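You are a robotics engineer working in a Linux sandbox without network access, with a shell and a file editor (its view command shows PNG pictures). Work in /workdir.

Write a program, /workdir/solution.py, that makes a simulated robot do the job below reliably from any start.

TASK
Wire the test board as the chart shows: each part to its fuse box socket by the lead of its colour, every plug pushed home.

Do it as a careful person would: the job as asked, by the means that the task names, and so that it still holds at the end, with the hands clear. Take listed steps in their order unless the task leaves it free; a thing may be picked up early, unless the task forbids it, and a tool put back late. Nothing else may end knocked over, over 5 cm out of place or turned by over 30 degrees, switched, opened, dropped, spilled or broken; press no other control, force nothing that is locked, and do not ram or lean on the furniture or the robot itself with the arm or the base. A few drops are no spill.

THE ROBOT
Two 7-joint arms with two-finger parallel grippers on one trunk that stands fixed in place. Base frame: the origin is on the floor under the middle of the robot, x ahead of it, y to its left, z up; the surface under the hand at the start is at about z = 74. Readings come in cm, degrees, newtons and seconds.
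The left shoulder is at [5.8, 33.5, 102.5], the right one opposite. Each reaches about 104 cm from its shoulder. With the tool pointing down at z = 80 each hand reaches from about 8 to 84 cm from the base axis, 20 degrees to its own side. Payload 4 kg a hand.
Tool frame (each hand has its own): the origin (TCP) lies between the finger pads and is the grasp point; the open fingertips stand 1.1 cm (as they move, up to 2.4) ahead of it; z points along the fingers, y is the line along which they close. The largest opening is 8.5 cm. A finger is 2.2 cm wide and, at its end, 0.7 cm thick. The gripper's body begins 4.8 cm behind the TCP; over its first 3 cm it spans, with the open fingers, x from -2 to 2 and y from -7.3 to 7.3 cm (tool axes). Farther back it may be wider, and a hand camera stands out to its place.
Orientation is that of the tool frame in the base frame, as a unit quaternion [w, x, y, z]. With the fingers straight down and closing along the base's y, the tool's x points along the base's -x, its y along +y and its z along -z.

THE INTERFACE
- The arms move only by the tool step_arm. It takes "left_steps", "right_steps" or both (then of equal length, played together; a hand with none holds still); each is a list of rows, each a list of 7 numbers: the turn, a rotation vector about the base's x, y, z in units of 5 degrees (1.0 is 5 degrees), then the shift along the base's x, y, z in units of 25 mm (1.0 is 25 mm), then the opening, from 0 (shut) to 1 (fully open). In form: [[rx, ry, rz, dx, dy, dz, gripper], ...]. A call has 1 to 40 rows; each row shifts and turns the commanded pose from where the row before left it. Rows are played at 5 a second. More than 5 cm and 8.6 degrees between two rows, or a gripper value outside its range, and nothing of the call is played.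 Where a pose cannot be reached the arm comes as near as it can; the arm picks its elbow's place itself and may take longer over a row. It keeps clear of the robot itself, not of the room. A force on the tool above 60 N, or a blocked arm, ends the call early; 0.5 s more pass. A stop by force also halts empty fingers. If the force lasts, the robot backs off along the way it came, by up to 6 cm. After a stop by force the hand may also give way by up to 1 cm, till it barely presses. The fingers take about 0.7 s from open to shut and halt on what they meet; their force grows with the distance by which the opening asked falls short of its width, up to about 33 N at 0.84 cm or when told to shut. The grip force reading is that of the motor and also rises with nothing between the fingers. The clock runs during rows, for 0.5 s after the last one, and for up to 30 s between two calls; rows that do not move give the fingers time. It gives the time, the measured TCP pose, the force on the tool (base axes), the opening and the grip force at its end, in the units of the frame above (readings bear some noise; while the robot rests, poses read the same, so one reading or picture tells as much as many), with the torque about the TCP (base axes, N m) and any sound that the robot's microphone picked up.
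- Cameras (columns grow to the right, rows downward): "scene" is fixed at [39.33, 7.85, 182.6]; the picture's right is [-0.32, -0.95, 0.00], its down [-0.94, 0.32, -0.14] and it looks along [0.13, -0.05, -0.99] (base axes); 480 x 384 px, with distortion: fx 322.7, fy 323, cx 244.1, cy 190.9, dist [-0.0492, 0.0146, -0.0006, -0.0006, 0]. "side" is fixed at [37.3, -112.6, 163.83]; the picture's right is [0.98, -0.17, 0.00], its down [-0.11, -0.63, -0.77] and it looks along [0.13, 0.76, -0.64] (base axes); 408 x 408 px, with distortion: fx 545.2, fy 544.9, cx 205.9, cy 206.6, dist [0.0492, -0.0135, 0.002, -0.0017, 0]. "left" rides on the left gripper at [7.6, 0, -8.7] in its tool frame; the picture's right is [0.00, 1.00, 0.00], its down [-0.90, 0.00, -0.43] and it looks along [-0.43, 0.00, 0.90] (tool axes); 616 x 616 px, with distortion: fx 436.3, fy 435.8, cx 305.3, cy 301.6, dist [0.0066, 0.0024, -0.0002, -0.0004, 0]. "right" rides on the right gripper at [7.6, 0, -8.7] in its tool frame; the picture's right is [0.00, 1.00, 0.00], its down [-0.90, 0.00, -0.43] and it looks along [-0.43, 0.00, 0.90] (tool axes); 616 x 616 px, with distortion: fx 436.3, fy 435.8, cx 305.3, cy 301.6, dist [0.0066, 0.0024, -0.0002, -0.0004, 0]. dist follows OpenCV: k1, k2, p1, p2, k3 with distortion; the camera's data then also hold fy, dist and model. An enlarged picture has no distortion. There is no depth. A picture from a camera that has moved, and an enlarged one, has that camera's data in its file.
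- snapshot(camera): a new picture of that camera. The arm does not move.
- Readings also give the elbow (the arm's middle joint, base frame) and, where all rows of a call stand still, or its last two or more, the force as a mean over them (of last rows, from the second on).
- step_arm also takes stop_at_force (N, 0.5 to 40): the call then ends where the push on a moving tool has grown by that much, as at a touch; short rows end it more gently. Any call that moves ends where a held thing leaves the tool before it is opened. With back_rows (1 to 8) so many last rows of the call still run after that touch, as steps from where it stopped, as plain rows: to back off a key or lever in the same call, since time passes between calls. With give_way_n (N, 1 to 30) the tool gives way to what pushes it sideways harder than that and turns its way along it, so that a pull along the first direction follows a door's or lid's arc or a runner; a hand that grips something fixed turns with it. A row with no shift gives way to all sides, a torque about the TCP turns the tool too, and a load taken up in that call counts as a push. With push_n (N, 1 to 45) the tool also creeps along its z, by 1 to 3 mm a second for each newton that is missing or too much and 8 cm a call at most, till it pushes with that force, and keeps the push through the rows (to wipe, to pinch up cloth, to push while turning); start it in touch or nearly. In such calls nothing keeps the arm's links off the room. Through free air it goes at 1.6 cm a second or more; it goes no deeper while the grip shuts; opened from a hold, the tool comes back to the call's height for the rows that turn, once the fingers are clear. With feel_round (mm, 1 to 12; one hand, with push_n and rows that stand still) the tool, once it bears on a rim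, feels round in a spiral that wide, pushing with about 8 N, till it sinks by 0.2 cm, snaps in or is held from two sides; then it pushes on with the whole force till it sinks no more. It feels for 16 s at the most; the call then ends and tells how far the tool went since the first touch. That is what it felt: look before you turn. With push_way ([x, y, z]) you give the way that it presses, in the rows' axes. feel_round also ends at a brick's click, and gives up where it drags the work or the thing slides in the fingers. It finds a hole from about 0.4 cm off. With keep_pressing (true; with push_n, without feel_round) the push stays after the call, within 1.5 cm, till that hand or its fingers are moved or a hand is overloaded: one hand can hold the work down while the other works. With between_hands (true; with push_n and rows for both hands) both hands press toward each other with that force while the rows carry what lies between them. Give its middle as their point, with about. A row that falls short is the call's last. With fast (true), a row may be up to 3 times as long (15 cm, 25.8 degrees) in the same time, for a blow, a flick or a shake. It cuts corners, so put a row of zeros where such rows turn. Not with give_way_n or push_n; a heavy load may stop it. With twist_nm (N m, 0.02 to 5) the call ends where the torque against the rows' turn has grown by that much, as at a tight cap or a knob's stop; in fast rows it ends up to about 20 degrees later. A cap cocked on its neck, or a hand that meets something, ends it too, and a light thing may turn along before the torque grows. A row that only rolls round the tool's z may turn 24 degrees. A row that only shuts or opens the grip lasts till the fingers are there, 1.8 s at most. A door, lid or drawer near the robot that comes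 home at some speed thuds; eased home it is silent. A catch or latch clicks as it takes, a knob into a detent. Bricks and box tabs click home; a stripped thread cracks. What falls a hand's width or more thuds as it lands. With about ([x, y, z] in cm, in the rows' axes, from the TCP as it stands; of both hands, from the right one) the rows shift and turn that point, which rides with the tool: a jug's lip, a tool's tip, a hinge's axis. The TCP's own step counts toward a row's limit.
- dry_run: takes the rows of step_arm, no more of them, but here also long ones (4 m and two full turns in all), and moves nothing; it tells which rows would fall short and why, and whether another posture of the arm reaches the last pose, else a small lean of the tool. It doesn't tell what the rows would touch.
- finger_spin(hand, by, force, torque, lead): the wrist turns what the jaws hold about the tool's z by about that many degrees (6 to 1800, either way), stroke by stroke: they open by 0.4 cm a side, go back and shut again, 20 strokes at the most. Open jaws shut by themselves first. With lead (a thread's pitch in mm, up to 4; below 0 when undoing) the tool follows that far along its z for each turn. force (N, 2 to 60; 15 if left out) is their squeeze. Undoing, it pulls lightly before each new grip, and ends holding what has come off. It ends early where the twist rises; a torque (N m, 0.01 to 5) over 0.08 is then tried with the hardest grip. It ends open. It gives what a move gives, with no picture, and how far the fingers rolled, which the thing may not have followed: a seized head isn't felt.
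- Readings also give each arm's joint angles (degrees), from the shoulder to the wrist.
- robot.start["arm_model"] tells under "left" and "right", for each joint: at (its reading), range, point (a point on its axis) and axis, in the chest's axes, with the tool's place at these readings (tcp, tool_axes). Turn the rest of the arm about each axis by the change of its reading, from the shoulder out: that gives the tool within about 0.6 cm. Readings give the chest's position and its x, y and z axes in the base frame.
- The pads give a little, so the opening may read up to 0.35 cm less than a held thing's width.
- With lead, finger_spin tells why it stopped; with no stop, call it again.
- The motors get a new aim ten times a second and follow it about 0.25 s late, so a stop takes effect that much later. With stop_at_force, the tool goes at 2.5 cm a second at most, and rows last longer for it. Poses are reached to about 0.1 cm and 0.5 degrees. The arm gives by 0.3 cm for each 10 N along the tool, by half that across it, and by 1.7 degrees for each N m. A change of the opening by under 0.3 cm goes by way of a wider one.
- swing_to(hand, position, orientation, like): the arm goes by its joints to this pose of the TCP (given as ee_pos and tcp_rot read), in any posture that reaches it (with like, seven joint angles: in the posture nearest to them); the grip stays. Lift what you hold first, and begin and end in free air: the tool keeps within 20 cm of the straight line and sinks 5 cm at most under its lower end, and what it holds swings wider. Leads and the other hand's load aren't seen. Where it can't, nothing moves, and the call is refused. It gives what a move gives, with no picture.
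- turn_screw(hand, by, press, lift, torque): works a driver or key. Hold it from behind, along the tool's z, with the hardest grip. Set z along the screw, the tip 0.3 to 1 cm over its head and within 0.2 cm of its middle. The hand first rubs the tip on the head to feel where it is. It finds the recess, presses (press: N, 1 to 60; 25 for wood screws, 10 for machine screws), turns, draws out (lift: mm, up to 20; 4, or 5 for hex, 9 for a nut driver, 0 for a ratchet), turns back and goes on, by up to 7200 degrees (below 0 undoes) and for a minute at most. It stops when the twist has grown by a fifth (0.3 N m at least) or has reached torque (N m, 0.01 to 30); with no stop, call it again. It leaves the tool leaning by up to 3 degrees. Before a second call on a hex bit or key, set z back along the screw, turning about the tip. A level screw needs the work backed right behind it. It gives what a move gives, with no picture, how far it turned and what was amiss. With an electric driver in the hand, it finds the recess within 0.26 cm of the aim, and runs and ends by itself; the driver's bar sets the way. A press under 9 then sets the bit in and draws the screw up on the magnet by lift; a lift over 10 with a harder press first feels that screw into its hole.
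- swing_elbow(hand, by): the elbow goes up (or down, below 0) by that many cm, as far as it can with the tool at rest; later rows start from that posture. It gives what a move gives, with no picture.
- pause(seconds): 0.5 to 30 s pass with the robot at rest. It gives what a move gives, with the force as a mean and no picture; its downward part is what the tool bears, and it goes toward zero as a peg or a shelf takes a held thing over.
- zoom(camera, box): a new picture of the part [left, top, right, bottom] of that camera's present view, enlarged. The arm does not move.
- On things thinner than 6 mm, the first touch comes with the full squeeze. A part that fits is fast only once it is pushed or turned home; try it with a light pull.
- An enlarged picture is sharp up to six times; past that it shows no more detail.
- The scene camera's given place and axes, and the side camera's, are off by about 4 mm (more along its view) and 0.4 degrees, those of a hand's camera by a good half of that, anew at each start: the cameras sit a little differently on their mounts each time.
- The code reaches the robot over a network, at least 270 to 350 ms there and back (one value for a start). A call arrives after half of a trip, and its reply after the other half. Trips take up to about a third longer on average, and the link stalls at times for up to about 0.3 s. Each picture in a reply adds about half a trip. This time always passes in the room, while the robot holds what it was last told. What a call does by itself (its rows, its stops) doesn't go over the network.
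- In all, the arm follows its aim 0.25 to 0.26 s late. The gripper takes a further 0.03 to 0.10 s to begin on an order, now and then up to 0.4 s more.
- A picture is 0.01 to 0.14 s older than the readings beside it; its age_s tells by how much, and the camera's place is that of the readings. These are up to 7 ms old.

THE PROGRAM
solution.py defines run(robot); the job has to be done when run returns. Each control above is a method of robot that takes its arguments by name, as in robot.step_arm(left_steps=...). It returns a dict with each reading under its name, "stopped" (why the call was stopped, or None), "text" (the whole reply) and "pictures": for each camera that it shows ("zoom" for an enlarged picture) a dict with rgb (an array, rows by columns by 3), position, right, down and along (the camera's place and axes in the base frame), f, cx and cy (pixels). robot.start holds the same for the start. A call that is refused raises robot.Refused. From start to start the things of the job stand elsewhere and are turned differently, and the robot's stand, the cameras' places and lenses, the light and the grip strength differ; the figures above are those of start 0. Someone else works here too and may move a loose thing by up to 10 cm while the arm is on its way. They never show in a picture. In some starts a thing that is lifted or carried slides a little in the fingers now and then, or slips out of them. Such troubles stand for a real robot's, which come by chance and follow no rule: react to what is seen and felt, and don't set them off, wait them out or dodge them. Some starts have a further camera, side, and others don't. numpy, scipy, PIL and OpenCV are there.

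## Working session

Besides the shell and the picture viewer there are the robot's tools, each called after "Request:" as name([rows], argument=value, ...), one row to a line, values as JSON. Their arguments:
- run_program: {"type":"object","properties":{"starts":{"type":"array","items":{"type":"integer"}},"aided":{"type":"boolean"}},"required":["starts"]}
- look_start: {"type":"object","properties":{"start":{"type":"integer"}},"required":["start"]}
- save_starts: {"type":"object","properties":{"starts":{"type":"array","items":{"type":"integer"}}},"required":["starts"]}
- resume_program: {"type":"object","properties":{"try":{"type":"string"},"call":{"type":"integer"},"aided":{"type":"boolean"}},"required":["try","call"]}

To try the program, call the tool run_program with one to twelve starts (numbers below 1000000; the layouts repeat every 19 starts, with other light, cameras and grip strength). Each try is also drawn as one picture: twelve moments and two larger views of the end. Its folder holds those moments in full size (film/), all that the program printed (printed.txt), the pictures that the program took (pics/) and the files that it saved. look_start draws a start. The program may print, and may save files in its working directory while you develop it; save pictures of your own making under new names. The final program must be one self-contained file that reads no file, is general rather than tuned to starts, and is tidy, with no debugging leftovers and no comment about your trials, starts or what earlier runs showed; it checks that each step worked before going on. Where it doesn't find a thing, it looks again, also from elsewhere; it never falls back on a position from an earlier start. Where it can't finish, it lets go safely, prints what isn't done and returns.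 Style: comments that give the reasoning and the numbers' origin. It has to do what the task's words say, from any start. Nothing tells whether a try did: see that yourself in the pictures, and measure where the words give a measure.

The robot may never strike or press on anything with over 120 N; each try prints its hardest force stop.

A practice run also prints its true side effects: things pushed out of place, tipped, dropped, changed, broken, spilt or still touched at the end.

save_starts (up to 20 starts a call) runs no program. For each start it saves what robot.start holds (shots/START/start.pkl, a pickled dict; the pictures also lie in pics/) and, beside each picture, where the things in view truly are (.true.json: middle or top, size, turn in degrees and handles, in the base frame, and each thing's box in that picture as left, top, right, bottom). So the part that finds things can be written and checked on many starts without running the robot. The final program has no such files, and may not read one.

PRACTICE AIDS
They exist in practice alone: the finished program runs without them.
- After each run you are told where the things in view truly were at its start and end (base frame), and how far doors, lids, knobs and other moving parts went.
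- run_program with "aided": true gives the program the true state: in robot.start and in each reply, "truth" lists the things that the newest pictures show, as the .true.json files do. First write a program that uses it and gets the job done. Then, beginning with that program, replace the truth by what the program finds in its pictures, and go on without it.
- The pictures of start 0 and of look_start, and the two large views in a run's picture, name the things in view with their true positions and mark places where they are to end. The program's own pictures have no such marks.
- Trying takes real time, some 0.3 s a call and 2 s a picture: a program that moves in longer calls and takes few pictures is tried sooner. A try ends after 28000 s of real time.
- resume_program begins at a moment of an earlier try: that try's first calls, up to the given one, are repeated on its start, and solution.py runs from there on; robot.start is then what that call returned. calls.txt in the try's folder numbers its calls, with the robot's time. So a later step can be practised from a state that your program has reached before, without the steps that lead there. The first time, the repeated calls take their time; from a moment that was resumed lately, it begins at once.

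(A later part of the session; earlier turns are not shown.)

```bash
cd /workdir && cat src/80_job.py
```

```text
# ---------------------------------------------------------------- the job

HIGH_LOOK, LOW_LOOK = 15.0, 8.0     # over a grip
ASIDE = 4.5         # for the two low looks: as far as the plug stays between the open fingers
CARRY = 14.0        # the lift at which the hand clears standing plugs and their cables
STRIPS = (36, 11, -11, -36)     # an overview shows 25 cm to either side of these

# Where a held plug is to go: poses(held) gives the tool poses to choose from,
# reached from height above by way of the points in through.
Errand = collections.namedtuple("Errand", "poses height through")


class Awkward(Failed):
    """A plug cannot be taken in this way where and how it lies."""


class Job:
    """Plugs the leads in one by one, and keeps track of what lies and stands where."""

    def __init__(self, rig, wiring):
        self.rig, self.board, self.wiring = rig, rig.board, wiring
        self.hand = "right"     # the hand that is out; the other is parked
        self.held = None        # the plug in that hand, in the tool frame
        self.taken = None       # that plug as it lay
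        self.strips = {}        # the newest overview of each strip
        self.loose = {}         # for each lead, the plugs seen since it was last touched
        self.side = {colour: 0.0 for colour in wiring}      # where along the board each lead lay

    def use(self, hand):
        self.rig.park(OTHER[hand])
        self.hand = hand

    def empty(self, colour):
        return [socket for socket in self.wiring[colour] if socket not in self.board.filled]

    def anchor(self, colour):
        """Where the cable leaves the lead's standing plug, or None."""
        return next((self.board.seated(socket).tail for socket in self.wiring[colour]
                     if socket in self.board.filled), None)

    # -- finding

    def overview(self, y):
        """A new picture from above of a strip of the table in front of the parts."""
        target = self.board.to_base([-12, y, 0.0])
        if target[1] * SIDE[self.hand] < -14:
            self.use(OTHER[self.hand])
        outward = 30 * np.sign(target[1] - 33 * SIDE[self.hand])
        self.strips[y] = self.rig.look_from(self.hand, target, [(38, 0, 5), (36, 0, -5), (34, 0, 20),
                                                                (34, outward, 10), (34, 2 * outward, 25)])
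        return self.strips[y]

    def add_plugs(self, view, colour):
        known = self.loose.setdefault(colour, [])
        known += [plug for plug in spot_plugs(view, colour, self.board)
                  if all(np.linalg.norm(plug.place - other.place) > 1.5 for other in known)]
        if known:
            self.side[colour] = np.mean([self.board.to_board(plug.place)[1] for plug in known])

    def scan(self):
        """Look over the whole table, from the side of the hand that is out."""
        self.loose = {}
        for y in np.multiply(STRIPS, SIDE[self.hand]):
            view = self.overview(y)
            for colour in self.wiring:
                self.add_plugs(view, colour)

    def find(self, colour):
        """A lead's loose plugs; unless they are known, looks for them, first where the lead was.

        The one nearer to the fuse box comes first: carrying it there only draws
        the rest of the lead along itself, and leaves the other plug out in the open.
        """
        if not self.loose.get(colour):
            for y in sorted(STRIPS, key=lambda y: abs(y - self.side[colour])):
                if len(self.loose.get(colour, [])) < len(self.empty(colour)):
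                    self.add_plugs(self.overview(y), colour)
        fuse = self.board.sockets[self.wiring[colour][0]]
        return sorted(self.loose.pop(colour), key=lambda plug: np.linalg.norm(plug.place - fuse))

    def order(self):
        """Leads on top go first, or they would be carried along. Otherwise those
        that span far do, as their cables then stand in the lowest arches."""
        def span(colour):
            return np.linalg.norm(np.subtract(*self.board.sockets[list(self.wiring[colour])]))

        leads = LeadMap(self.strips.values(), self.board)
        above = {colour: leads.lying_on(colour) for colour in self.wiring}
        left = sorted(self.wiring, key=span, reverse=True)
        while left:
            colour = min(left, key=lambda c: len(above[c] & set(left)))
            left.remove(colour)
            yield colour

    # -- where a plug can go

    def floor_at(self, plug):
        """The highest of what lies under a plug and under the fingertips beside it."""
        across = unit(np.cross(UP, plug.axis))
        return self.board.floor(plug.place + np.outer([-2.2, -1, 0, 1, 2.2], across)).max()

    def to_socket(self, colour, socket):
        """With one end plugged in, the other is drawn up over it, so that the
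        slack hangs clear of the other plugs on the way across."""
        def poses(held):
            return entries(self.board, held, socket)

        anchor = self.anchor(colour)
        if anchor is None:
            return Errand(poses, 9.0, [])
        span = np.linalg.norm((anchor - self.board.sockets[socket])[:2])
        return Errand(poses, np.clip(np.sqrt(max(TETHER ** 2 - span ** 2, 0)) - 2, 7, 20), [anchor + UP * 21])

    def to_table(self, colour, pivot, through, away_from):
        """To a free place on the table where an arm can take the plug slantwise.

        The stiff cable would turn the plug unless it runs straight back to the pivot.
        """
        board = self.board
        angles, radii = (v.reshape(-1, 1) for v in np.meshgrid(np.radians(np.arange(0, 360, 6)), [22, 24.5, 27]))
        axes = np.c_[np.cos(angles), np.sin(angles), 0 * angles]
        places = board.to_board(pivot) * [1, 1, 0] + radii * axes + UP * BODY_RADIUS
        lying = [other for other in self.wiring if other != colour and self.empty(other)]
        room = LeadMap(self.strips.values(), board).room(
            lying, places[:, None] + np.array([-2, 0, 2])[:, None] * axes[:, None]).min(1)
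        spots = []
        for place, axis, free in zip(places, axes, room):
            if TABLE_AREA[0] + 4 < place[0] < PLATE[0] - 3 and abs(place[1]) < 48:
                plug = Plug(board.to_base(place), board.frame @ axis)
                grip = slant_grip(plug, 0.0)
                strain = min(postures_over(arm, [(*grip, 0.0)], CARRY)[:, 1].min(initial=np.inf)
                             for arm in self.rig.arms.values())
                # A plug that is let go may roll or turn, so more room than the fingers need counts.
                cost = (strain + 2 * max(0.0, 4 - free) + max(0.0, 4 - hand_room(board, *grip, floor=False))
                        + max(0.0, 5 - np.linalg.norm(plug.place - away_from)))
                spots += [(cost, plug)] if np.isfinite(cost) else []
        spots = sorted(spots, key=lambda spot: spot[0])[:10]
        note('spots', [(round(c, 1), board.to_board(p.place)[:2]) for c, p in spots[:3]])
        return Errand(lambda held: [(*pose_to_lay(held, plug), cost) for cost, plug in spots], CARRY - 3, through)

    def aside(self, colour, plug, place):
        """To the table, for a plug that lay like this and is now at that place."""
        anchor = self.anchor(colour)
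        if anchor is None:
            return self.to_table(colour, plug.place - 24 * plug.axis, [], place)
        over_board = self.board.to_board(place)[0] > FUSE_BOX[0]
        return self.to_table(colour, anchor, [anchor + UP * 21] if over_board else [], place)

    def plan(self, hand, start, errand, poses, goals):
        """The way from a posture to over one of the poses, and that pose."""
        for row in goals[np.argsort(goals[:, 1] + travel(start, goals[:, 2:]))[:15]]:
            way = self.rig.route(hand, row[2:], errand.through, start)
            if way is not None:
                return way, poses[int(row[0])][:2]
        raise Failed("there is no clear way for the plug")

    def carry(self, errand):
        """Bring the held plug high over its goal; returns the tool's pose at the goal."""
        rig, hand, poses = self.rig, self.hand, errand.poses(self.held)
        way, (place, frame) = self.plan(hand, rig.joints(hand), errand, poses,
                                        postures_over(rig.arms[hand], poses, errand.height))
        rig.follow(hand, way, (place + UP * errand.height, frame))
        return place, frame

    # -- taking a plug

    def reach_for(self, plug, grips, errand):
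        """Bring a hand high over one of a plug's grips, in a posture from which it
        can go on with the errand; returns which grip that is."""
        rig, choices = self.rig, []
        for which, (place, frame, extra) in enumerate(grips):
            poses = errand.poses(plug.held(place, frame))
            for hand, arm in rig.arms.items():
                starts = postures_over(arm, [(place, frame, extra)], CARRY)
                goals = postures_over(arm, poses, errand.height) if len(starts) else []
                if len(goals):
                    cost = (starts[:, 1] + 0.3 * (hand != self.hand)
                            + (goals[:, 1] + travel(starts[:, None, 2:], goals[:, 2:])).min(1))
                    choices += [(cost[i], hand, which, starts[i, 2:], poses, goals) for i in np.argsort(cost)[:5]]
        for cost, hand, which, q, poses, goals in sorted(choices, key=lambda choice: choice[0])[:16]:
            place, frame, _ = grips[which]
            self.use(hand)
            try:
                links = arm_spheres(rig.arms[hand], rig.arms[hand].settle(q[None], place, frame))
                if self.board.clearance(links).min() > 6:
                    self.plan(hand, q, errand, poses, goals)
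                    note('reach', hand, round(cost, 2), np.degrees(q).round())
                    rig.go(hand, place + UP * HIGH_LOOK, frame, like=q)
                    return which
            except Failed as trouble:
                note('reach:', trouble)
                continue
        raise Awkward("no arm has room to take the plug")

    def look_again(self, plug, colour):
        """A new picture, and the plug as it shows there; fails if it has gone or been turned."""
        view = self.rig.look(self.hand)
        for now in spot_plugs(view, colour, self.board):
            if np.linalg.norm(now.place - plug.place) < 4 and now.axis @ plug.axis > 0.9:
                return view, now
        raise Failed("the plug is no longer where it was seen")

    def close_in(self, plug, colour, grip):
        """Measure a plug on the way down to grip(plug); returns it and the leads round it.

        Looks from both sides tell how high it lies and how far its cable lifts its tail.
        """
        high, plug = self.look_again(plug, colour)
        place, frame = grip(plug)
        views = []
        for side in (ASIDE, -ASIDE):
            stand = place + UP * LOW_LOOK + side * frame[:, 1]
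            if hand_room(self.board, stand, frame) < 3:
                stand += UP * (HIGH_LOOK - LOW_LOOK)
            self.rig.step(self.hand, stand, frame)
            views.append(self.rig.look(self.hand))
        floor = self.board.floor(plug.place)
        plug, agreement = fit_plug(views + [high], colour, plug, floor)
        note('plug', plug.place, plug.axis, 'over floor %.2f agreement %.2f' % (plug.place[2] - floor, agreement), truth_of(self, colour, plug))
        if agreement < 0.6:
            raise Failed("the plug moved between two looks")
        if abs(plug.place[2] - floor - BODY_RADIUS) < 0.12 and abs(plug.axis[2]) < 0.06:
            plug = Plug([*plug.place[:2], floor + BODY_RADIUS], plug.axis * [1, 1, 0])     # it lies flat
        return plug, LeadMap([high], self.board)

    def holding(self):
        return abs(self.rig.opening(self.hand) - 2 * BODY_RADIUS) < 0.15

    def shut_on(self, plug, colour, place, frame, way=-UP):
        """Bring the fingers round a plug along this way, and shut them on it."""
        rig, hand = self.rig, self.hand
        rig.glide(hand, place - 5 * way, frame, opening=AJAR)
        rig.glide(hand, place - 1.8 * way)
        if rig.step(hand, place, pace=0.45, stop_at_force=5) and (place - rig.pose(hand)[0]) @ way > 0.2:
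            raise Awkward("the fingers met something beside the plug")
        rig.step(hand, opening=0, rest=1)
        if not self.holding():
            raise Failed(f"the fingers shut to {rig.opening(hand):.2f} cm, not on a plug alone")
        # Shutting centres the plug between the pads and leaves the rest of its pose alone.
        held = plug.held(*rig.pose(hand))
        self.held, self.taken = Plug(held.place * [1, 0, 1], held.axis * [1, 0, 1]), plug

    def take(self, plug, colour, errand):
        """Lift a lying plug in the slantwise grip, which can stand it in a socket."""
        def grip(plug):
            place, frame = slant_grip(plug, self.floor_at(plug))
            if hand_room(self.board, place, frame) < ROOM:
                raise Awkward("the hand has no room at the plug")
            return place, frame

        self.reach_for(plug, [(*grip(plug), 0.0)], errand)
        plug, leads = self.close_in(plug, colour, grip)
        place, frame = grip(plug)
        if not -0.55 < plug.axis[2] < 0.12 or place[2] > slant_grip(plug, 0.0)[0][2] + 0.15:
            raise Awkward("the plug does not lie flat")
        if leads.in_the_way(place, frame, AJAR, colour, BODY_RADIUS + 0.35) > 0.05:
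            raise Awkward("a cable lies too close to the plug")
        self.shut_on(plug, colour, place, frame)
        self.rig.glide(self.hand, place + UP * CARRY, pace=2.0)

    def shift(self, plug, colour):
        """Pinch a plug from above, which needs less room, and lay it in a free place."""
        def grip(plug, sense):
            # The tips stay over any cable beside the plug, yet under the plug's widest part.
            return upright_grip(plug, max(self.floor_at(plug) + 0.1, plug.place[2] - 0.25), sense)

        errand = self.aside(colour, plug, plug.place)
        senses = [sense for sense in (1, -1) if hand_room(self.board, *grip(plug, sense)) > ROOM - 0.4]
        sense = senses[self.reach_for(plug, [(*grip(plug, sense), 0.0) for sense in senses], errand)]
        plug, _ = self.close_in(plug, colour, lambda plug: grip(plug, sense))
        place, frame = grip(plug, sense)
        self.shut_on(plug, colour, place, frame)
        self.rig.glide(self.hand, place + UP * CARRY, pace=2.0)
        self.lay_down(errand)

    def unplug(self, colour, socket):
        """Pull a standing plug and lay it on the table; a loose other end is drawn out after it."""
        rig, board = self.rig, self.board
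        plug, level = board.seated(socket), Plug(UP * BODY_RADIUS, heading(0))
        grips = entries(board, level.held(*slant_grip(level, 0.0)), socket)
        del board.filled[socket]
        anchor = self.anchor(colour)
        board.filled[socket] = colour
        if anchor is None:
            front = board.to_base([-15, 0, 0])
            errand = self.to_table(colour, front, [plug.tail + UP * 23, front + UP * 29], plug.place)
        else:
            errand = self.to_table(colour, anchor, [anchor + UP * 21], plug.place)
        place, frame, _ = grips[self.reach_for(plug, grips, errand)]
        self.shut_on(plug, colour, place, frame, way=frame[:, 2])
        self.taken = Plug(board.to_base([-15, 22, 0]), board.frame[:, 1])
        rig.glide(self.hand, place + UP * 2, pace=0.5)
        del board.filled[socket]
        rig.glide(self.hand, place + UP * 7, pace=2.0)
        self.lay_down(errand)

    # -- putting a plug down

    def let_go(self, way):
        """Open just enough to free the plug, and draw the fingers back this way."""
        rig, hand = self.rig, self.hand
        rig.step(hand, opening=AJAR, rest=1)
        self.held = None
        rig.step(hand, rig.aim[hand][0] + way, pace=1.5)
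        self.rise()

    def rise(self):
        rig, hand = self.rig, self.hand
        place = rig.aim[hand][0]
        rig.step(hand, place + UP * max(0.0, self.board.origin[2] + 20 - place[2]))
        rig.step(hand, opening=FULL_OPEN)

    def lay_down(self, errand):
        place, frame = self.carry(errand)
        self.rig.glide(self.hand, place + UP * 1.5, frame, pace=2.0)
        self.rig.step(self.hand, place + UP * 0.05, pace=0.45, stop_at_force=4)
        self.let_go(UP * 3)

    def check_hold(self, colour):
        """See that the plug is still between the pads, and take up a slide along itself."""
        rig, hand, held = self.rig, self.hand, self.held
        if not self.holding():
            raise Failed("the plug has left the fingers")
        picture = rig.robot.start["pictures"][hand]
        x, y, z = CAMERA_AXES @ (held.place + held.axis * 0.5 - CAMERA_AT)
        view = rig.enlarge(hand, np.array([x, y]) / z * picture["f"] + [picture["cx"], picture["cy"]], 240)
        slide, agreement = slide_in_hand(view, colour, held)
        note('in hand %.2f %.2f' % (slide, agreement), truth_of(self, colour))

    def push_home(self, colour, socket, place, frame):
        """Push the held plug, which stands over its socket, home to the tool pose given."""
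        rig, hand = self.rig, self.hand
        rig.glide(hand, place + UP * (PIN_LENGTH + 1.5), frame, pace=2.0)
        self.check_hold(colour)
        rig.glide(hand, place + UP * (PIN_LENGTH + 0.35))
        rig.heard.clear()
        rig.call("step_arm", **{hand + "_steps": [[0.0] * 7] * 3}, push_n=14, push_way=[0, 0, -1], feel_round=4)
        rig.aim[hand] = rig.pose(hand)
        note('tip', rig.pose(hand)[0] - place)
        if "snap" not in rig.heard:
            rig.step(hand, place + UP * 7, pace=1.5)
            raise Failed("the plug did not snap home")
        self.board.filled[socket] = colour
        self.let_go(-7 * frame[:, 2])

    # -- one lead, and all of them

    def advance(self, colour):
        """Plug in one end of a lead or, if none lies well for that, lay one better."""
        socket = self.empty(colour)[0]
        errand, plugs = self.to_socket(colour, socket), self.find(colour)
        for plug in plugs:
            try:
                self.take(plug, colour, errand)
            except Awkward as trouble:
                print(f"{colour} lead: {trouble}")
                self.rise()
                continue
            self.check_hold(colour)
            return self.push_home(colour, socket, *self.carry(errand))
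        for plug in plugs:
            try:
                return self.shift(plug, colour)
            except Awkward as trouble:
                print(f"{colour} lead: {trouble}")
                self.rise()
        if self.anchor(colour) is None:
            raise Awkward("neither plug can be taken")
        self.unplug(colour, next(k for k in self.wiring[colour] if k != socket))

    def recover(self, colour):
        """After a failed step: lay down what is still held, and get the hand clear."""
        rig, hand = self.rig, self.hand
        if self.held is not None and self.holding():
            place = rig.pose(hand)[0]
            rig.step(hand, place + UP * max(0.0, self.board.origin[2] + 13 - place[2]))
            try:
                return self.lay_down(self.aside(colour, self.taken, place))
            except Failed as trouble:
                print(f"{colour} lead: {trouble}")
        self.let_go(UP * 3)

    def wire(self, colour):
        for _ in range(7):
            if not self.empty(colour):
                return
            checkpoint(self, colour)
            try:
                self.advance(colour)
            except Failed as trouble:
                print(f"{colour} lead: {trouble}")
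                self.recover(colour)
                if isinstance(trouble, Awkward):
                    return

    def inspect(self):
        """Look at the standing plugs; returns how far each one that shows is short of home."""
        rig, board, rises = self.rig, self.board, {}
        for y, azimuth in ((0, 0), (19, 0), (-19, 0), (-8, 35), (8, -35), (22, -30), (-22, 30)):
            if len(rises) == len(board.filled):
                break
            target = board.to_base([5, y, 4])
            if target[1] * SIDE[self.hand] < -10 or azimuth * SIDE[self.hand] > 0:
                self.use(OTHER[self.hand])
            try:
                view = rig.look_from(self.hand, target, [(32, azimuth, 48), (34, azimuth - 15 * SIDE[self.hand], 40)])
            except Failed:
                continue
            note('SHOW', rig.ncall) if (y, azimuth) == (0, 0) else 0
            for socket, colour in board.filled.items():
                if socket not in rises and view.sees(np.vstack(board.seated(socket, PIN_LENGTH / 2).solids())).all():
                    rise, agreement = rise_in_socket(view, colour, board, socket)
                    note('socket', socket, 'rise %.2f agreement %.2f' % (rise, agreement))
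                    if agreement > 0.6:
                        rises[socket] = rise
        return rises
```

```bash
cd /workdir && cat src/20_view.py src/30_arm.py src/40_rig.py
```

```text
# ---------------------------------------------------------------- pictures

class View:
    """A picture with its camera, corrected by that camera's calibration.

    fix holds the camera's turn and shift on its mount, then the shift of its
    given place in the base frame.
    """

    def __init__(self, picture, fix=np.zeros(9), gains=np.ones(3)):
        self.picture, self.gains = picture, gains
        self.rgb = np.asarray(picture["rgb"])
        axes = np.array([picture[k] for k in ("right", "down", "along")], float)
        place = np.asarray(picture["position"], float) - fix[6:]
        self.place = place + fix[3:6] @ axes
        self.axes = Rotation.from_rotvec(fix[:3]).as_matrix() @ axes
        # For a hand camera this is the tool's pose, with less noise than its reading.
        frame = Rotation.from_matrix(axes.T @ CAMERA_AXES).as_matrix()
        self.tool = place - frame @ CAMERA_AT, frame
        self.focal = np.array([picture["f"], picture.get("fy", picture["f"])], float)
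        # The camera data put a pixel's middle at half-integers, arrays at integers.
        self.centre = np.array([picture["cx"], picture["cy"]], float) - 0.5
        self.dist = np.asarray(picture.get("dist", np.zeros(5)), float)
        self.hidden = np.zeros(self.rgb.shape[:2], np.uint8)   # covered by the hand itself
        self._colours = None

    def project(self, points):
        local = (np.asarray(points, float) - self.place) @ self.axes.T
        depth = np.maximum(local[..., 2], 0.1)
        x, y = np.clip(local[..., 0] / depth, -3, 3), np.clip(local[..., 1] / depth, -3, 3)
        k1, k2, p1, p2, k3 = self.dist
        r2 = x * x + y * y
        radial = 1 + r2 * (k1 + r2 * (k2 + r2 * k3))
        return np.stack([x * radial + 2 * p1 * x * y + p2 * (r2 + 2 * x * x),
                         y * radial + p1 * (r2 + 2 * y * y) + 2 * p2 * x * y],
                        -1) * self.focal + self.centre

    def rays(self, pixels):
        flat = (np.asarray(pixels, float).reshape(-1, 1, 2) - self.centre) / self.focal
        ideal = cv2.undistortPoints(flat, np.eye(3), self.dist).reshape(-1, 2)
        return unit(np.c_[ideal, np.ones(len(ideal))] @ self.axes)

    def on_level(self, pixels, z):
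        rays = self.rays(pixels)
        return self.place + rays * ((z - self.place[2]) / np.minimum(rays[:, 2], -1e-3))[:, None]

    def sample(self, image, points, border=0):
        """The values of an image of this view at a 2-D array of points in space."""
        uv = self.project(points).astype(np.float32)
        return cv2.remap(image, uv[..., 0], uv[..., 1], cv2.INTER_LINEAR,
                         borderMode=cv2.BORDER_CONSTANT, borderValue=border)

    def sees(self, points):
        points = np.asarray(points, float)
        rows = points.reshape(1, -1, 3) if points.ndim < 3 else points
        return self.sample(self.hidden, rows, 255).reshape(points.shape[:-1]) == 0

    def hide(self, solids):
        """Mark what lies behind these convex solids (arrays of corners) as unseen."""
        for corners in solids:
            if ((corners - self.place) @ self.axes[2]).min() > 1:
                outline = cv2.convexHull(self.project(corners).round().astype(np.int32))
                cv2.fillConvexPoly(self.hidden, outline, 255)
        margin = 2 * int(self.focal[0] * 0.02) + 1     # 0.25 cm at the fingers' distance
        self.hidden = cv2.dilate(self.hidden, np.ones((margin, margin), np.uint8))

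    def grey(self):
        return self.rgb.astype(np.float32).mean(2)

    def colours(self):
        """For each lead colour, how surely (0 to 1) each pixel shows it."""
        if self._colours is None:
            rgb = cv2.GaussianBlur(self.rgb.astype(np.float32), (0, 0), 0.6)
            rgb *= self.gains.astype(np.float32)
            hue = (cv2.cvtColor(rgb / 255, cv2.COLOR_RGB2HSV)[..., 0] + 60) % 360 - 60
            # Adding 15 grey levels keeps the grain of black things from counting as colour.
            saturation = (rgb.max(2) - rgb.min(2)) / (rgb.max(2) + 15)
            vivid = np.clip((saturation - 0.22) / 0.28, 0, 1) * (self.hidden == 0)
            self._colours = {name: (vivid * ((hue >= low) & (hue < high))).astype(np.float32)
                             for name, (low, high) in HUES.items()}
        return self._colours


# ---------------------------------------------------------------- the robot's shape

def euler_zyz(frames, sign):
    """The z-y-z angles of a stack of frames, with the middle angle of the given sign."""
    return np.stack([np.arctan2(sign * frames[:, 1, 2], sign * frames[:, 0, 2]),
                     sign * np.arccos(np.clip(frames[:, 2, 2], -1, 1)),
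                     np.arctan2(sign * frames[:, 2, 1], -sign * frames[:, 2, 0])], 1)


class Arm:
    """The kinematics of one arm, from the model that the start gives."""

    def __init__(self, start, hand):
        model = start["arm_model"][hand]
        chest, axes = np.array(start["chest position"]), np.array(start["chest axes"])
        self.side = SIDE[hand]
        self.at, self.limits = np.radians(model["at"]), np.radians(model["range"])
        self.points = np.array(model["point"]) @ axes + chest
        self.axes = unit(np.array(model["axis"]) @ axes)
        self.tcp = np.array(model["tcp"]) @ axes + chest
        self.tool = (np.array(model["tool_axes"]) @ axes).T
        # With all joints at zero the arm stands upright, its axes along z and y in turn.
        tcp, tool, points, spin = (v[0] for v in self.forward(np.zeros((1, 7))))
        self.signs = np.sign(spin[:, 1] + spin[:, 2])
        self.upright_tool = tool
        self.shoulder = np.r_[points[0, :2], points[1, 2]]
        self.lengths = np.diff([points[1, 2], points[3, 2], points[5, 2], tcp[2]])

    def forward(self, q):
        """For rows of joint angles: the TCP, the tool frame, the joints' points and axes."""
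        frame, shift = np.tile(np.eye(3), (len(q), 1, 1)), np.zeros((len(q), 3))
        points, axes = np.empty((2, len(q), 7, 3))
        for i in range(7):
            points[:, i], axes[:, i] = frame @ self.points[i] + shift, frame @ self.axes[i]
            cross = np.cross(np.eye(3), self.axes[i])
            angle = (q[:, i] - self.at[i])[:, None, None]
            frame = frame @ (np.eye(3) + np.sin(angle) * cross + (1 - np.cos(angle)) * cross @ cross)
            shift = points[:, i] - frame @ self.points[i]
        return frame @ self.tcp + shift, frame @ self.tool, points, axes

    def settle(self, q, place, frame=None):
        """Change rows of joint angles the least to put the TCP (and the tool frame) right."""
        for _ in range(8):
            tcp, tool, points, axes = self.forward(q)
            error, jacobian = (place - tcp) / 30, np.cross(axes, tcp[:, None] - points) / 30
            if frame is None:
                jacobian[:, 4:] *= 0.3      # leave the wrist, and so the tool's turn, nearly alone
            else:
                twist = Rotation.from_matrix(frame @ tool.transpose(0, 2, 1)).as_rotvec()
                error, jacobian = np.c_[error, twist], np.concatenate([jacobian, axes], 2)
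            gram = jacobian.transpose(0, 2, 1) @ jacobian + 2e-3 * np.eye(error.shape[1])
            step = (jacobian @ np.linalg.solve(gram, error[..., None]))[..., 0]
            if frame is None:
                step[:, 4:] *= 0.3
            q = q + np.clip(step, -0.3, 0.3)
        return q

    def strain(self, q):
        """How awkward rows of joint angles are; infinite where they will not do."""
        room = np.degrees(np.minimum(q - self.limits[:, 0], self.limits[:, 1] - q))
        elbow = self.forward(q)[2][:, 3]
        outward = elbow[:, 1] * self.side
        cost = (np.clip(1 - room / 30, 0, None) ** 2).sum(1) * 3
        # A straight wrist or an upright upper arm makes small tool moves into large joint moves.
        cost += 3 * np.clip(1 - np.abs(np.degrees(q[:, 5])) / 25, 0, None) ** 2
        cost += 3 * np.clip(1 - np.abs(np.degrees(q[:, 1])) / 15, 0, None) ** 2
        # The elbow stays up, off the other arm's side and off the room's side wall.
        cost += (np.clip(118 - elbow[:, 2], 0, None) / 15) ** 2
        cost += (np.clip(30 - outward, 0, None) / 16) ** 2 + (np.clip(outward - 58, 0, None) / 8) ** 2
        return np.where((room.min(1) < 5) | (elbow[:, 2] < 96) | (outward < -6), np.inf, cost)

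    def postures(self, place, frame):
        """Usable joint angles for a tool pose, over the elbow's circle and both wrist flips."""
        upper, fore, hand = self.lengths
        reach = place - hand * frame[:, 2] - self.shoulder
        span = np.linalg.norm(reach)
        along = (upper ** 2 - fore ** 2 + span ** 2) / (2 * span)
        if span > upper + fore - 1 or abs(along) >= upper:
            return np.empty((0, 7)), np.empty(0)
        across = unit(np.cross(UP, reach))
        swivel = np.radians(np.arange(-96, 97, 8))[:, None]
        out = np.cos(swivel) * np.cross(reach / span, across) + np.sin(swivel) * across
        elbow = along * reach / span + np.sqrt(upper ** 2 - along ** 2) * out
        first, second = elbow / upper, (reach - elbow) / fore
        hinge = self.signs[3] * unit(np.cross(first, second))
        bend = self.signs[3] * np.arccos(np.clip((first * second).sum(1), -1, 1))
        shoulder = euler_zyz(np.stack([np.cross(hinge, first), hinge, first], 2), self.signs[1])
        forearm = np.stack([np.cross(hinge, second), hinge, second], 2)
        wrist = forearm.transpose(0, 2, 1) @ frame @ self.upright_tool.T
        q = np.vstack([np.c_[shoulder, bend, euler_zyz(wrist, sign)] for sign in (1, -1)])
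        q = self.settle(q * self.signs, place, frame)    # takes up the links' 1 cm side offsets
        cost = self.strain(q)
        good = np.isfinite(cost) & (np.linalg.norm(self.forward(q)[0] - place, axis=1) < 0.2)
        return q[good], cost[good]


def fingertip_ahead(opening):
    """The fingertips ride on a circle: 1.1 cm ahead of the TCP when open, 2.4 when shut."""
    return np.sqrt(7.6 ** 2 - (opening / 2) ** 2) - 5.2


def gripper_solids(opening):
    """The gripper as convex solids in the tool frame, from pictures by the other hand.

    Returns the two fingers' solids and those of the rest.
    """
    def solid(*sections):
        return np.array([[x, y, z] for z, xs, ys in sections for x in xs for y in ys], float)

    tip, half = fingertip_ahead(opening), opening / 2
    fingers, rest = [], []
    for s in (1, -1):
        fingers.append(solid((tip, (-1.1, 1.1), (s * half, s * (half + 0.7))),
                             (tip - 3.8, (-1.1, 1.1), (s * half, s * (half + 0.7)))))
        fingers.append(solid((tip - 0.3, (-0.7, 0.7), (s * half, s * (half + 1.1))),
                             (tip - 3.8, (-0.9, 0.9), (s * half, s * (half + 1.7)))))
        rest.append(solid((tip - 3.7, (-1.4, 1.4), (s * half, s * (half + 1.9))),
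                          (tip - 5.2, (-1.8, 1.8), (s * half, s * (half + 2.7)))))
        rest.append(solid((tip - 5.2, (-1.4, 1.4), (s * half, s * (half + 2.7))),
                          (-7.8, (-1.4, 1.4), (s * 0.7, s * 7.3))))
    rest.append(solid((-6.0, (-2.0, 2.0), (-3.0, 3.0)), (-11.0, (-3.3, 3.3), (-4.0, 4.0))))
    rest.append(solid((-8.4, (-5.5, -2.0), (-2.0, 2.0)), (-14.0, (-5.5, -2.0), (-2.0, 2.0))))
    camera = [[x, y, z] for x, z in ((6.4, -9.4), (9.1, -8.3), (10.3, -10.8), (7.6, -12.0))
              for y in (-1.5, 1.5)]
    rest.append(np.array(camera))
    rest.append(solid((-14.0, (0.0, 8.0), (-4.7, 4.7)), (-18.0, (0.0, 8.0), (-4.7, 4.7))))
    return fingers, rest


def outline_points(solids):
    """The corners of solids and the points halfway between any two corners of each."""
    return np.unique(np.vstack([((s[:, None] + s[None]) / 2).reshape(-1, 3) for s in solids]), axis=0)


class Board:
    """Where the board stands, and what there is to keep clear of."""

    def __init__(self, x, y, table_z, yaw):
        self.origin, self.yaw = np.array([x, y, table_z]), yaw
        self.frame = turn(UP, yaw)
        self.sockets = self.to_base(SOCKETS)
        self.filled = {}        # socket number -> colour of the plug that stands in it

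    def to_base(self, points):
        return np.asarray(points, float) @ self.frame.T + self.origin

    def to_board(self, points):
        return (np.asarray(points, float) - self.origin) @ self.frame

    def seated(self, socket, rise=0.0):
        """A plug that is home in a socket, or short of that by rise."""
        return Plug(self.sockets[socket] + UP * (BODY_LENGTH / 2 + rise), -UP)

    def floor(self, points):
        """The height of what a loose plug would rest on at these points."""
        x, y, _ = np.moveaxis(self.to_board(points), -1, 0)
        tops = [top * ((x > x0) & (x < x1) & (y > y0) & (y < y1))
                for x0, x1, y0, y1, top in [PLATE, FUSE_LUGS, FUSE_BOX] + BLOCKS]
        return self.origin[2] + np.max(tops, axis=0)

    def arches(self):
        """Boxes round the cables of the standing plugs, which are stiff enough to stand in the air."""
        for colour in set(self.filled.values()):
            ends = SOCKETS[[k for k in self.filled if self.filled[k] == colour]]
            low, high = ends.min(0) - 3, ends.max(0) + 3
            span = np.linalg.norm(ends[0] - ends[-1]) if len(ends) == 2 else TETHER
            yield low[0], high[0], low[1], high[1], FUSE_TOP + BODY_LENGTH + BOOT_LENGTH + 14 - 0.35 * span

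    def clearance(self, points, but=None, table=True, arches=False):
        """The distance from points to the nearest fixed thing or standing plug."""
        boxes = [FUSE_BOX, FUSE_LUGS, PARTS, CHART_ZONE] + BLOCKS + (list(self.arches()) if arches else [])
        for k in self.filled:
            if k != but:
                x, y, z = SOCKETS[k]
                boxes.append((x - BODY_RADIUS, x + BODY_RADIUS, y - BODY_RADIUS, y + BODY_RADIUS,
                              z + BODY_LENGTH + BOOT_LENGTH + 1.0))
        x, y, z = np.moveaxis(self.to_board(points), -1, 0)
        nearest = z - PLATE_TOP if table else np.full(z.shape, np.inf)
        for x0, x1, y0, y1, top in boxes:
            gaps = np.stack([np.maximum(x0 - x, x - x1), np.maximum(y0 - y, y - y1), z - top])
            outside = np.sqrt((np.maximum(gaps, 0) ** 2).sum(0))
            nearest = np.minimum(nearest, outside + np.minimum(gaps.max(0), 0))
        return nearest


def arm_spheres(arm, q):
    """Middles of spheres, 5 cm in radius, that cover the arm from shoulder to gripper."""
    tcp, _, points, _ = arm.forward(q)
    links = ((points[:, 1], points[:, 3], np.linspace(0.2, 1, 5)),
             (points[:, 3], points[:, 5], np.linspace(0.2, 1, 5)),
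             (points[:, 5], tcp, np.linspace(0.14, 0.55, 4)))
    return np.concatenate([a[:, None] + (b - a)[:, None] * s[:, None] for a, b, s in links], 1)


# ---------------------------------------------------------------- moving

class Rig:
    """The robot, with its readings, camera calibration and checked moves."""

    def __init__(self, robot):
        self.robot, self.state = robot, robot.start
        self.arms = {h: Arm(robot.start, h) for h in HANDS}
        self.aim = {h: self.pose(h) for h in HANDS}     # rows start from the commanded pose
        self.grip = {h: 1.0 for h in HANDS}
        self.fix, self.gains = {}, {}
        self.board = None
        self.heard = []

    def call(self, name, **arguments):
        reply = getattr(self.robot, name)(**arguments)
        self.state = {**self.state, **reply}
        if reply.get("heard"):
            self.heard.append(str(reply["heard"]))
        return reply

    def pose(self, hand):
        w, x, y, z = self.state[hand + "_tcp_rot"]
        return np.array(self.state[hand + "_ee_pos"], float), Rotation.from_quat([x, y, z, w]).as_matrix()

    def joints(self, hand):
        return np.radians(self.state[hand + "_joint angles"])

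    def opening(self, hand):
        return float(self.state[hand + "_grip_width"])

    def force(self, hand):
        """The force on the tool, as a mean over a short rest."""
        return np.array(self.call("pause", seconds=0.5)[hand + "_mean force"], float)

    # -- pictures

    def view_of(self, camera, picture):
        view = View(picture, self.fix.get(camera, np.zeros(9)), self.gains.get(camera, np.ones(3)))
        if camera in HANDS:
            place, frame = view.tool
            fingers, rest = gripper_solids(min(self.opening(camera), FULL_OPEN))
            view.hide([solid @ frame.T + place for solid in fingers + rest[:5]])
        return view

    def look(self, camera):
        return self.view_of(camera, self.call("snapshot", camera=camera)["pictures"][camera])

    def enlarge(self, camera, middle, size):
        """An enlarged square of the camera's view, kept within the picture."""
        height, width = self.robot.start["pictures"][camera]["rgb"].shape[:2]
        left, top = np.clip(np.asarray(middle) - size / 2, 0, [width - size, height - size])
        box = [int(left), int(top), int(left) + int(size), int(top) + int(size)]
        return self.view_of(camera, self.call("zoom", camera=camera, box=box)["pictures"]["zoom"])

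    def camera_pose(self, target, distance, azimuth, slant):
        """The tool pose from which the hand's camera looks at target, toward the azimuth
        and slanted from the vertical (both in degrees)."""
        azimuth, slant = np.radians([azimuth, slant])
        right = np.cross(UP, heading(azimuth))
        # Aiming 10 degrees past the target keeps it in the half that the fingers leave free.
        sight, along = (heading(azimuth) * np.sin(a) - UP * np.cos(a) for a in (slant, slant + 0.175))
        frame = np.array([right, np.cross(along, right), along]).T @ CAMERA_AXES
        return target - distance * sight - frame @ CAMERA_AT, frame

    def look_from(self, hand, target, stands):
        """A picture of target from the first (distance, azimuth, slant) that is within reach."""
        for stand in stands:
            try:
                self.go(hand, *self.camera_pose(target, *stand))
                return self.look(hand)
            except Failed:
                continue
        raise Failed(f"the {hand} hand reaches no place to look from")

    # -- short, straight moves

    def step(self, hand, place=None, frame=None, opening=None, pace=3.0, rest=0, **options):
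        """Move the aim in a straight line, pace cm a row; returns why it stopped, or None."""
        old_place, old_frame = self.aim[hand]
        place = old_place if place is None else np.asarray(place, float)
        frame = old_frame if frame is None else frame
        if opening is not None:
            self.grip[hand] = float(np.clip(opening / FULL_OPEN, 0, 1))
        twist = np.degrees(Rotation.from_matrix(frame @ old_frame.T).as_rotvec())
        count = int(np.clip(np.ceil(max(np.linalg.norm(place - old_place) / pace,
                                        np.linalg.norm(twist) / 6)), 1, 40 - rest))
        row = np.r_[twist / 5, (place - old_place) / 2.5] / count     # the rows' units
        rows = [row.tolist() + [self.grip[hand]]] * count + [[0.0] * 6 + [self.grip[hand]]] * rest
        try:
            reply = self.call("step_arm", **{hand + "_steps": rows}, **options)
        except self.robot.Refused as refusal:
            raise Failed(f"a move was refused: {refusal}") from None
        stopped = reply["stopped"] or next((str(v) for k, v in reply.items() if "out of reach" in k), None)
        self.aim[hand] = self.pose(hand) if stopped else (place, frame)
        return stopped

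    def glide(self, hand, *pose, **options):
        """A straight move that has to get there."""
        stopped = self.step(hand, *pose, **options)
        if stopped:
            raise Failed(f"a move was stopped: {stopped}")

    # -- long moves, planned in joint angles

    def room_along(self, hand, q, arches=False):
        """How far the arm keeps from everything else at rows of joint angles."""
        arm, other = self.arms[hand], OTHER[hand]
        tcp, tool, _, _ = arm.forward(q)
        fingers, rest = gripper_solids(min(self.opening(hand), FULL_OPEN))
        corners = np.vstack(fingers + rest) @ tool.transpose(0, 2, 1) + tcp[:, None]
        spheres = arm_spheres(arm, q)
        if self.board is None:      # until the board is found, keep over its tallest part
            room = np.minimum(corners[..., 2].min(1), spheres[..., 2].min(1) - 5) - TABLE_Z - PARTS[4]
        else:
            room = np.minimum(self.board.clearance(corners, arches=arches).min(1),
                              self.board.clearance(spheres, arches=arches).min(1) - 7)
        theirs = arm_spheres(self.arms[other], self.joints(other)[None])[0]
        theirs = np.vstack([theirs, self.pose(other)[0]])
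        mine = np.concatenate([spheres, tcp[:, None]], 1)
        apart = np.linalg.norm(mine[:, :, None] - theirs, axis=3).min((1, 2))
        # The trunk's shelf reaches to x = 19 below the shoulders.
        trunk = np.maximum(corners[..., 0] - 21, corners[..., 2] - 104).min(1)
        return np.min([room, apart - 17, trunk], axis=0)

    def route(self, hand, goal, through=None, start=None, arches=False):
        """Joint angles along a clear way to the goal, or None.

        The joints move evenly, and are then bent so that the TCP passes through
        the given points or, lacking these, over an arch just high enough.
        """
        arm = self.arms[hand]
        start = self.joints(hand) if start is None else start
        share = np.linspace(0, 1, 33)
        even = start + share[:, None] * (goal - start)
        ends = arm.forward(even[[0, -1]])[0]
        if through is None:
            line = ends[0] + share[:, None] * (ends[1] - ends[0])
            tracks = [None] + [line + UP * rise * np.sin(np.pi * share)[:, None] ** 0.6
                               for rise in (0, 7, 14, 22)]
        else:
            knots = np.vstack([ends[0], *through, ends[1]])
            gone = np.r_[0, np.cumsum(np.linalg.norm(np.diff(knots, axis=0), axis=1) + 0.01)]
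            tracks = [np.stack([np.interp(share * gone[-1], gone, v) for v in knots.T], 1)]
        # Near its ends a way need keep no more room than the ends themselves have.
        at_ends = self.room_along(hand, even[[0, -1]], arches)
        wanted = np.minimum(3.0, np.minimum(at_ends[0] - 0.5 + 25 * share,
                                            at_ends[1] - 0.5 + 25 * (1 - share)))
        for track in tracks:
            q = even if track is None else arm.settle(even, track)
            tcp = arm.forward(q)[0]
            if track is not None and np.linalg.norm(tcp - track, axis=1).max() > 1:
                continue
            within = ((q > arm.limits[:, 0] + 0.03) & (q < arm.limits[:, 1] - 0.03))[1:].all()
            smooth = np.abs(np.diff(q, axis=0)).max() < 0.3
            if (within and smooth and np.abs(tcp[:, 1]).max() < 68
                    and (self.room_along(hand, q, arches) >= wanted).all()):
                return q
        return None

    def swing(self, hand, q, place, frame):
        """Swing to a pose in the posture q; returns False if the robot refuses."""
        x, y, z, w = Rotation.from_matrix(frame).as_quat()
        try:
            reply = self.call("swing_to", hand=hand, position=place.tolist(),
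                              orientation=[w, x, y, z], like=np.degrees(q).tolist())
        except self.robot.Refused:
            return False
        self.aim[hand] = self.pose(hand) if reply["stopped"] else (place, frame)
        if reply["stopped"]:
            raise Failed(f"a swing was stopped: {reply['stopped']}")
        return True

    def follow(self, hand, way, pose, slack=2.0):
        """Swing along a route in the fewest legs that keep the TCP within slack of it."""
        arm, last = self.arms[hand], len(way) - 1
        tcp, tool = arm.forward(way)[:2]
        here, longest = 0, last
        while here < last:
            for there in range(min(last, here + longest), here, -1):
                share = np.linspace(0, 1, there - here + 1)[:, None]
                leg = arm.forward(way[here] + share * (way[there] - way[here]))[0]
                chord = tcp[here] + share * (tcp[there] - tcp[here])
                # swing_to itself allows 20 cm off the chord and 5 cm under its lower end.
                if (np.linalg.norm(leg - tcp[here:there + 1], axis=1).max() < slack
                        and np.linalg.norm(leg - chord, axis=1).max() < 16
                        and leg[:, 2].min() > chord[:, 2].min() - 3.5):
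                    break
            goal = pose if there == last else (tcp[there], tool[there])
            if not self.swing(hand, way[there], *goal):
                note('refused', here, there, np.degrees(way[here]).round(), np.degrees(way[there]).round(), goal[0])
                if there - here > 4:
                    longest = (there - here) // 2
                    continue
                self.glide(hand, *goal)     # so short a leg is as good as straight
            here, longest = there, last

    def go(self, hand, place, frame, like=None, thrift=0.5):
        """Bring the empty hand to a pose, in an easy posture (or one like the given).

        thrift is what a radian of joint travel counts against the posture's strain.
        """
        options, cost = self.arms[hand].postures(place, frame)
        if like is None:
            cost = cost + thrift * np.linalg.norm(options - self.joints(hand), axis=1)
        else:
            cost = np.linalg.norm(options - like, axis=1)
        goals = [goal for goal in options[np.argsort(cost)[:12 if like is None else 2]]
                 if self.room_along(hand, goal[None])[0] > 0.5]
        for arches, goal in itertools.product((True, False), goals):
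            way = self.route(hand, goal, arches=arches)
            if way is not None:
                return self.follow(hand, way, (place, frame))
        raise Failed(f"no clear way for the {hand} hand")

    def park(self, hand):
        """Up and out to the hand's own side, clear of the other arm's work."""
        place = np.array([34.0, 56.0 * SIDE[hand], 114.0])
        if np.linalg.norm(self.pose(hand)[0] - place) > 3:
            # Turned a little, so that the last joint is well inside its range.
            frame = turn(UP, np.radians(50) * SIDE[hand]) @ np.diag([-1.0, 1.0, -1.0])
            self.go(hand, place, frame, thrift=0.1)
```

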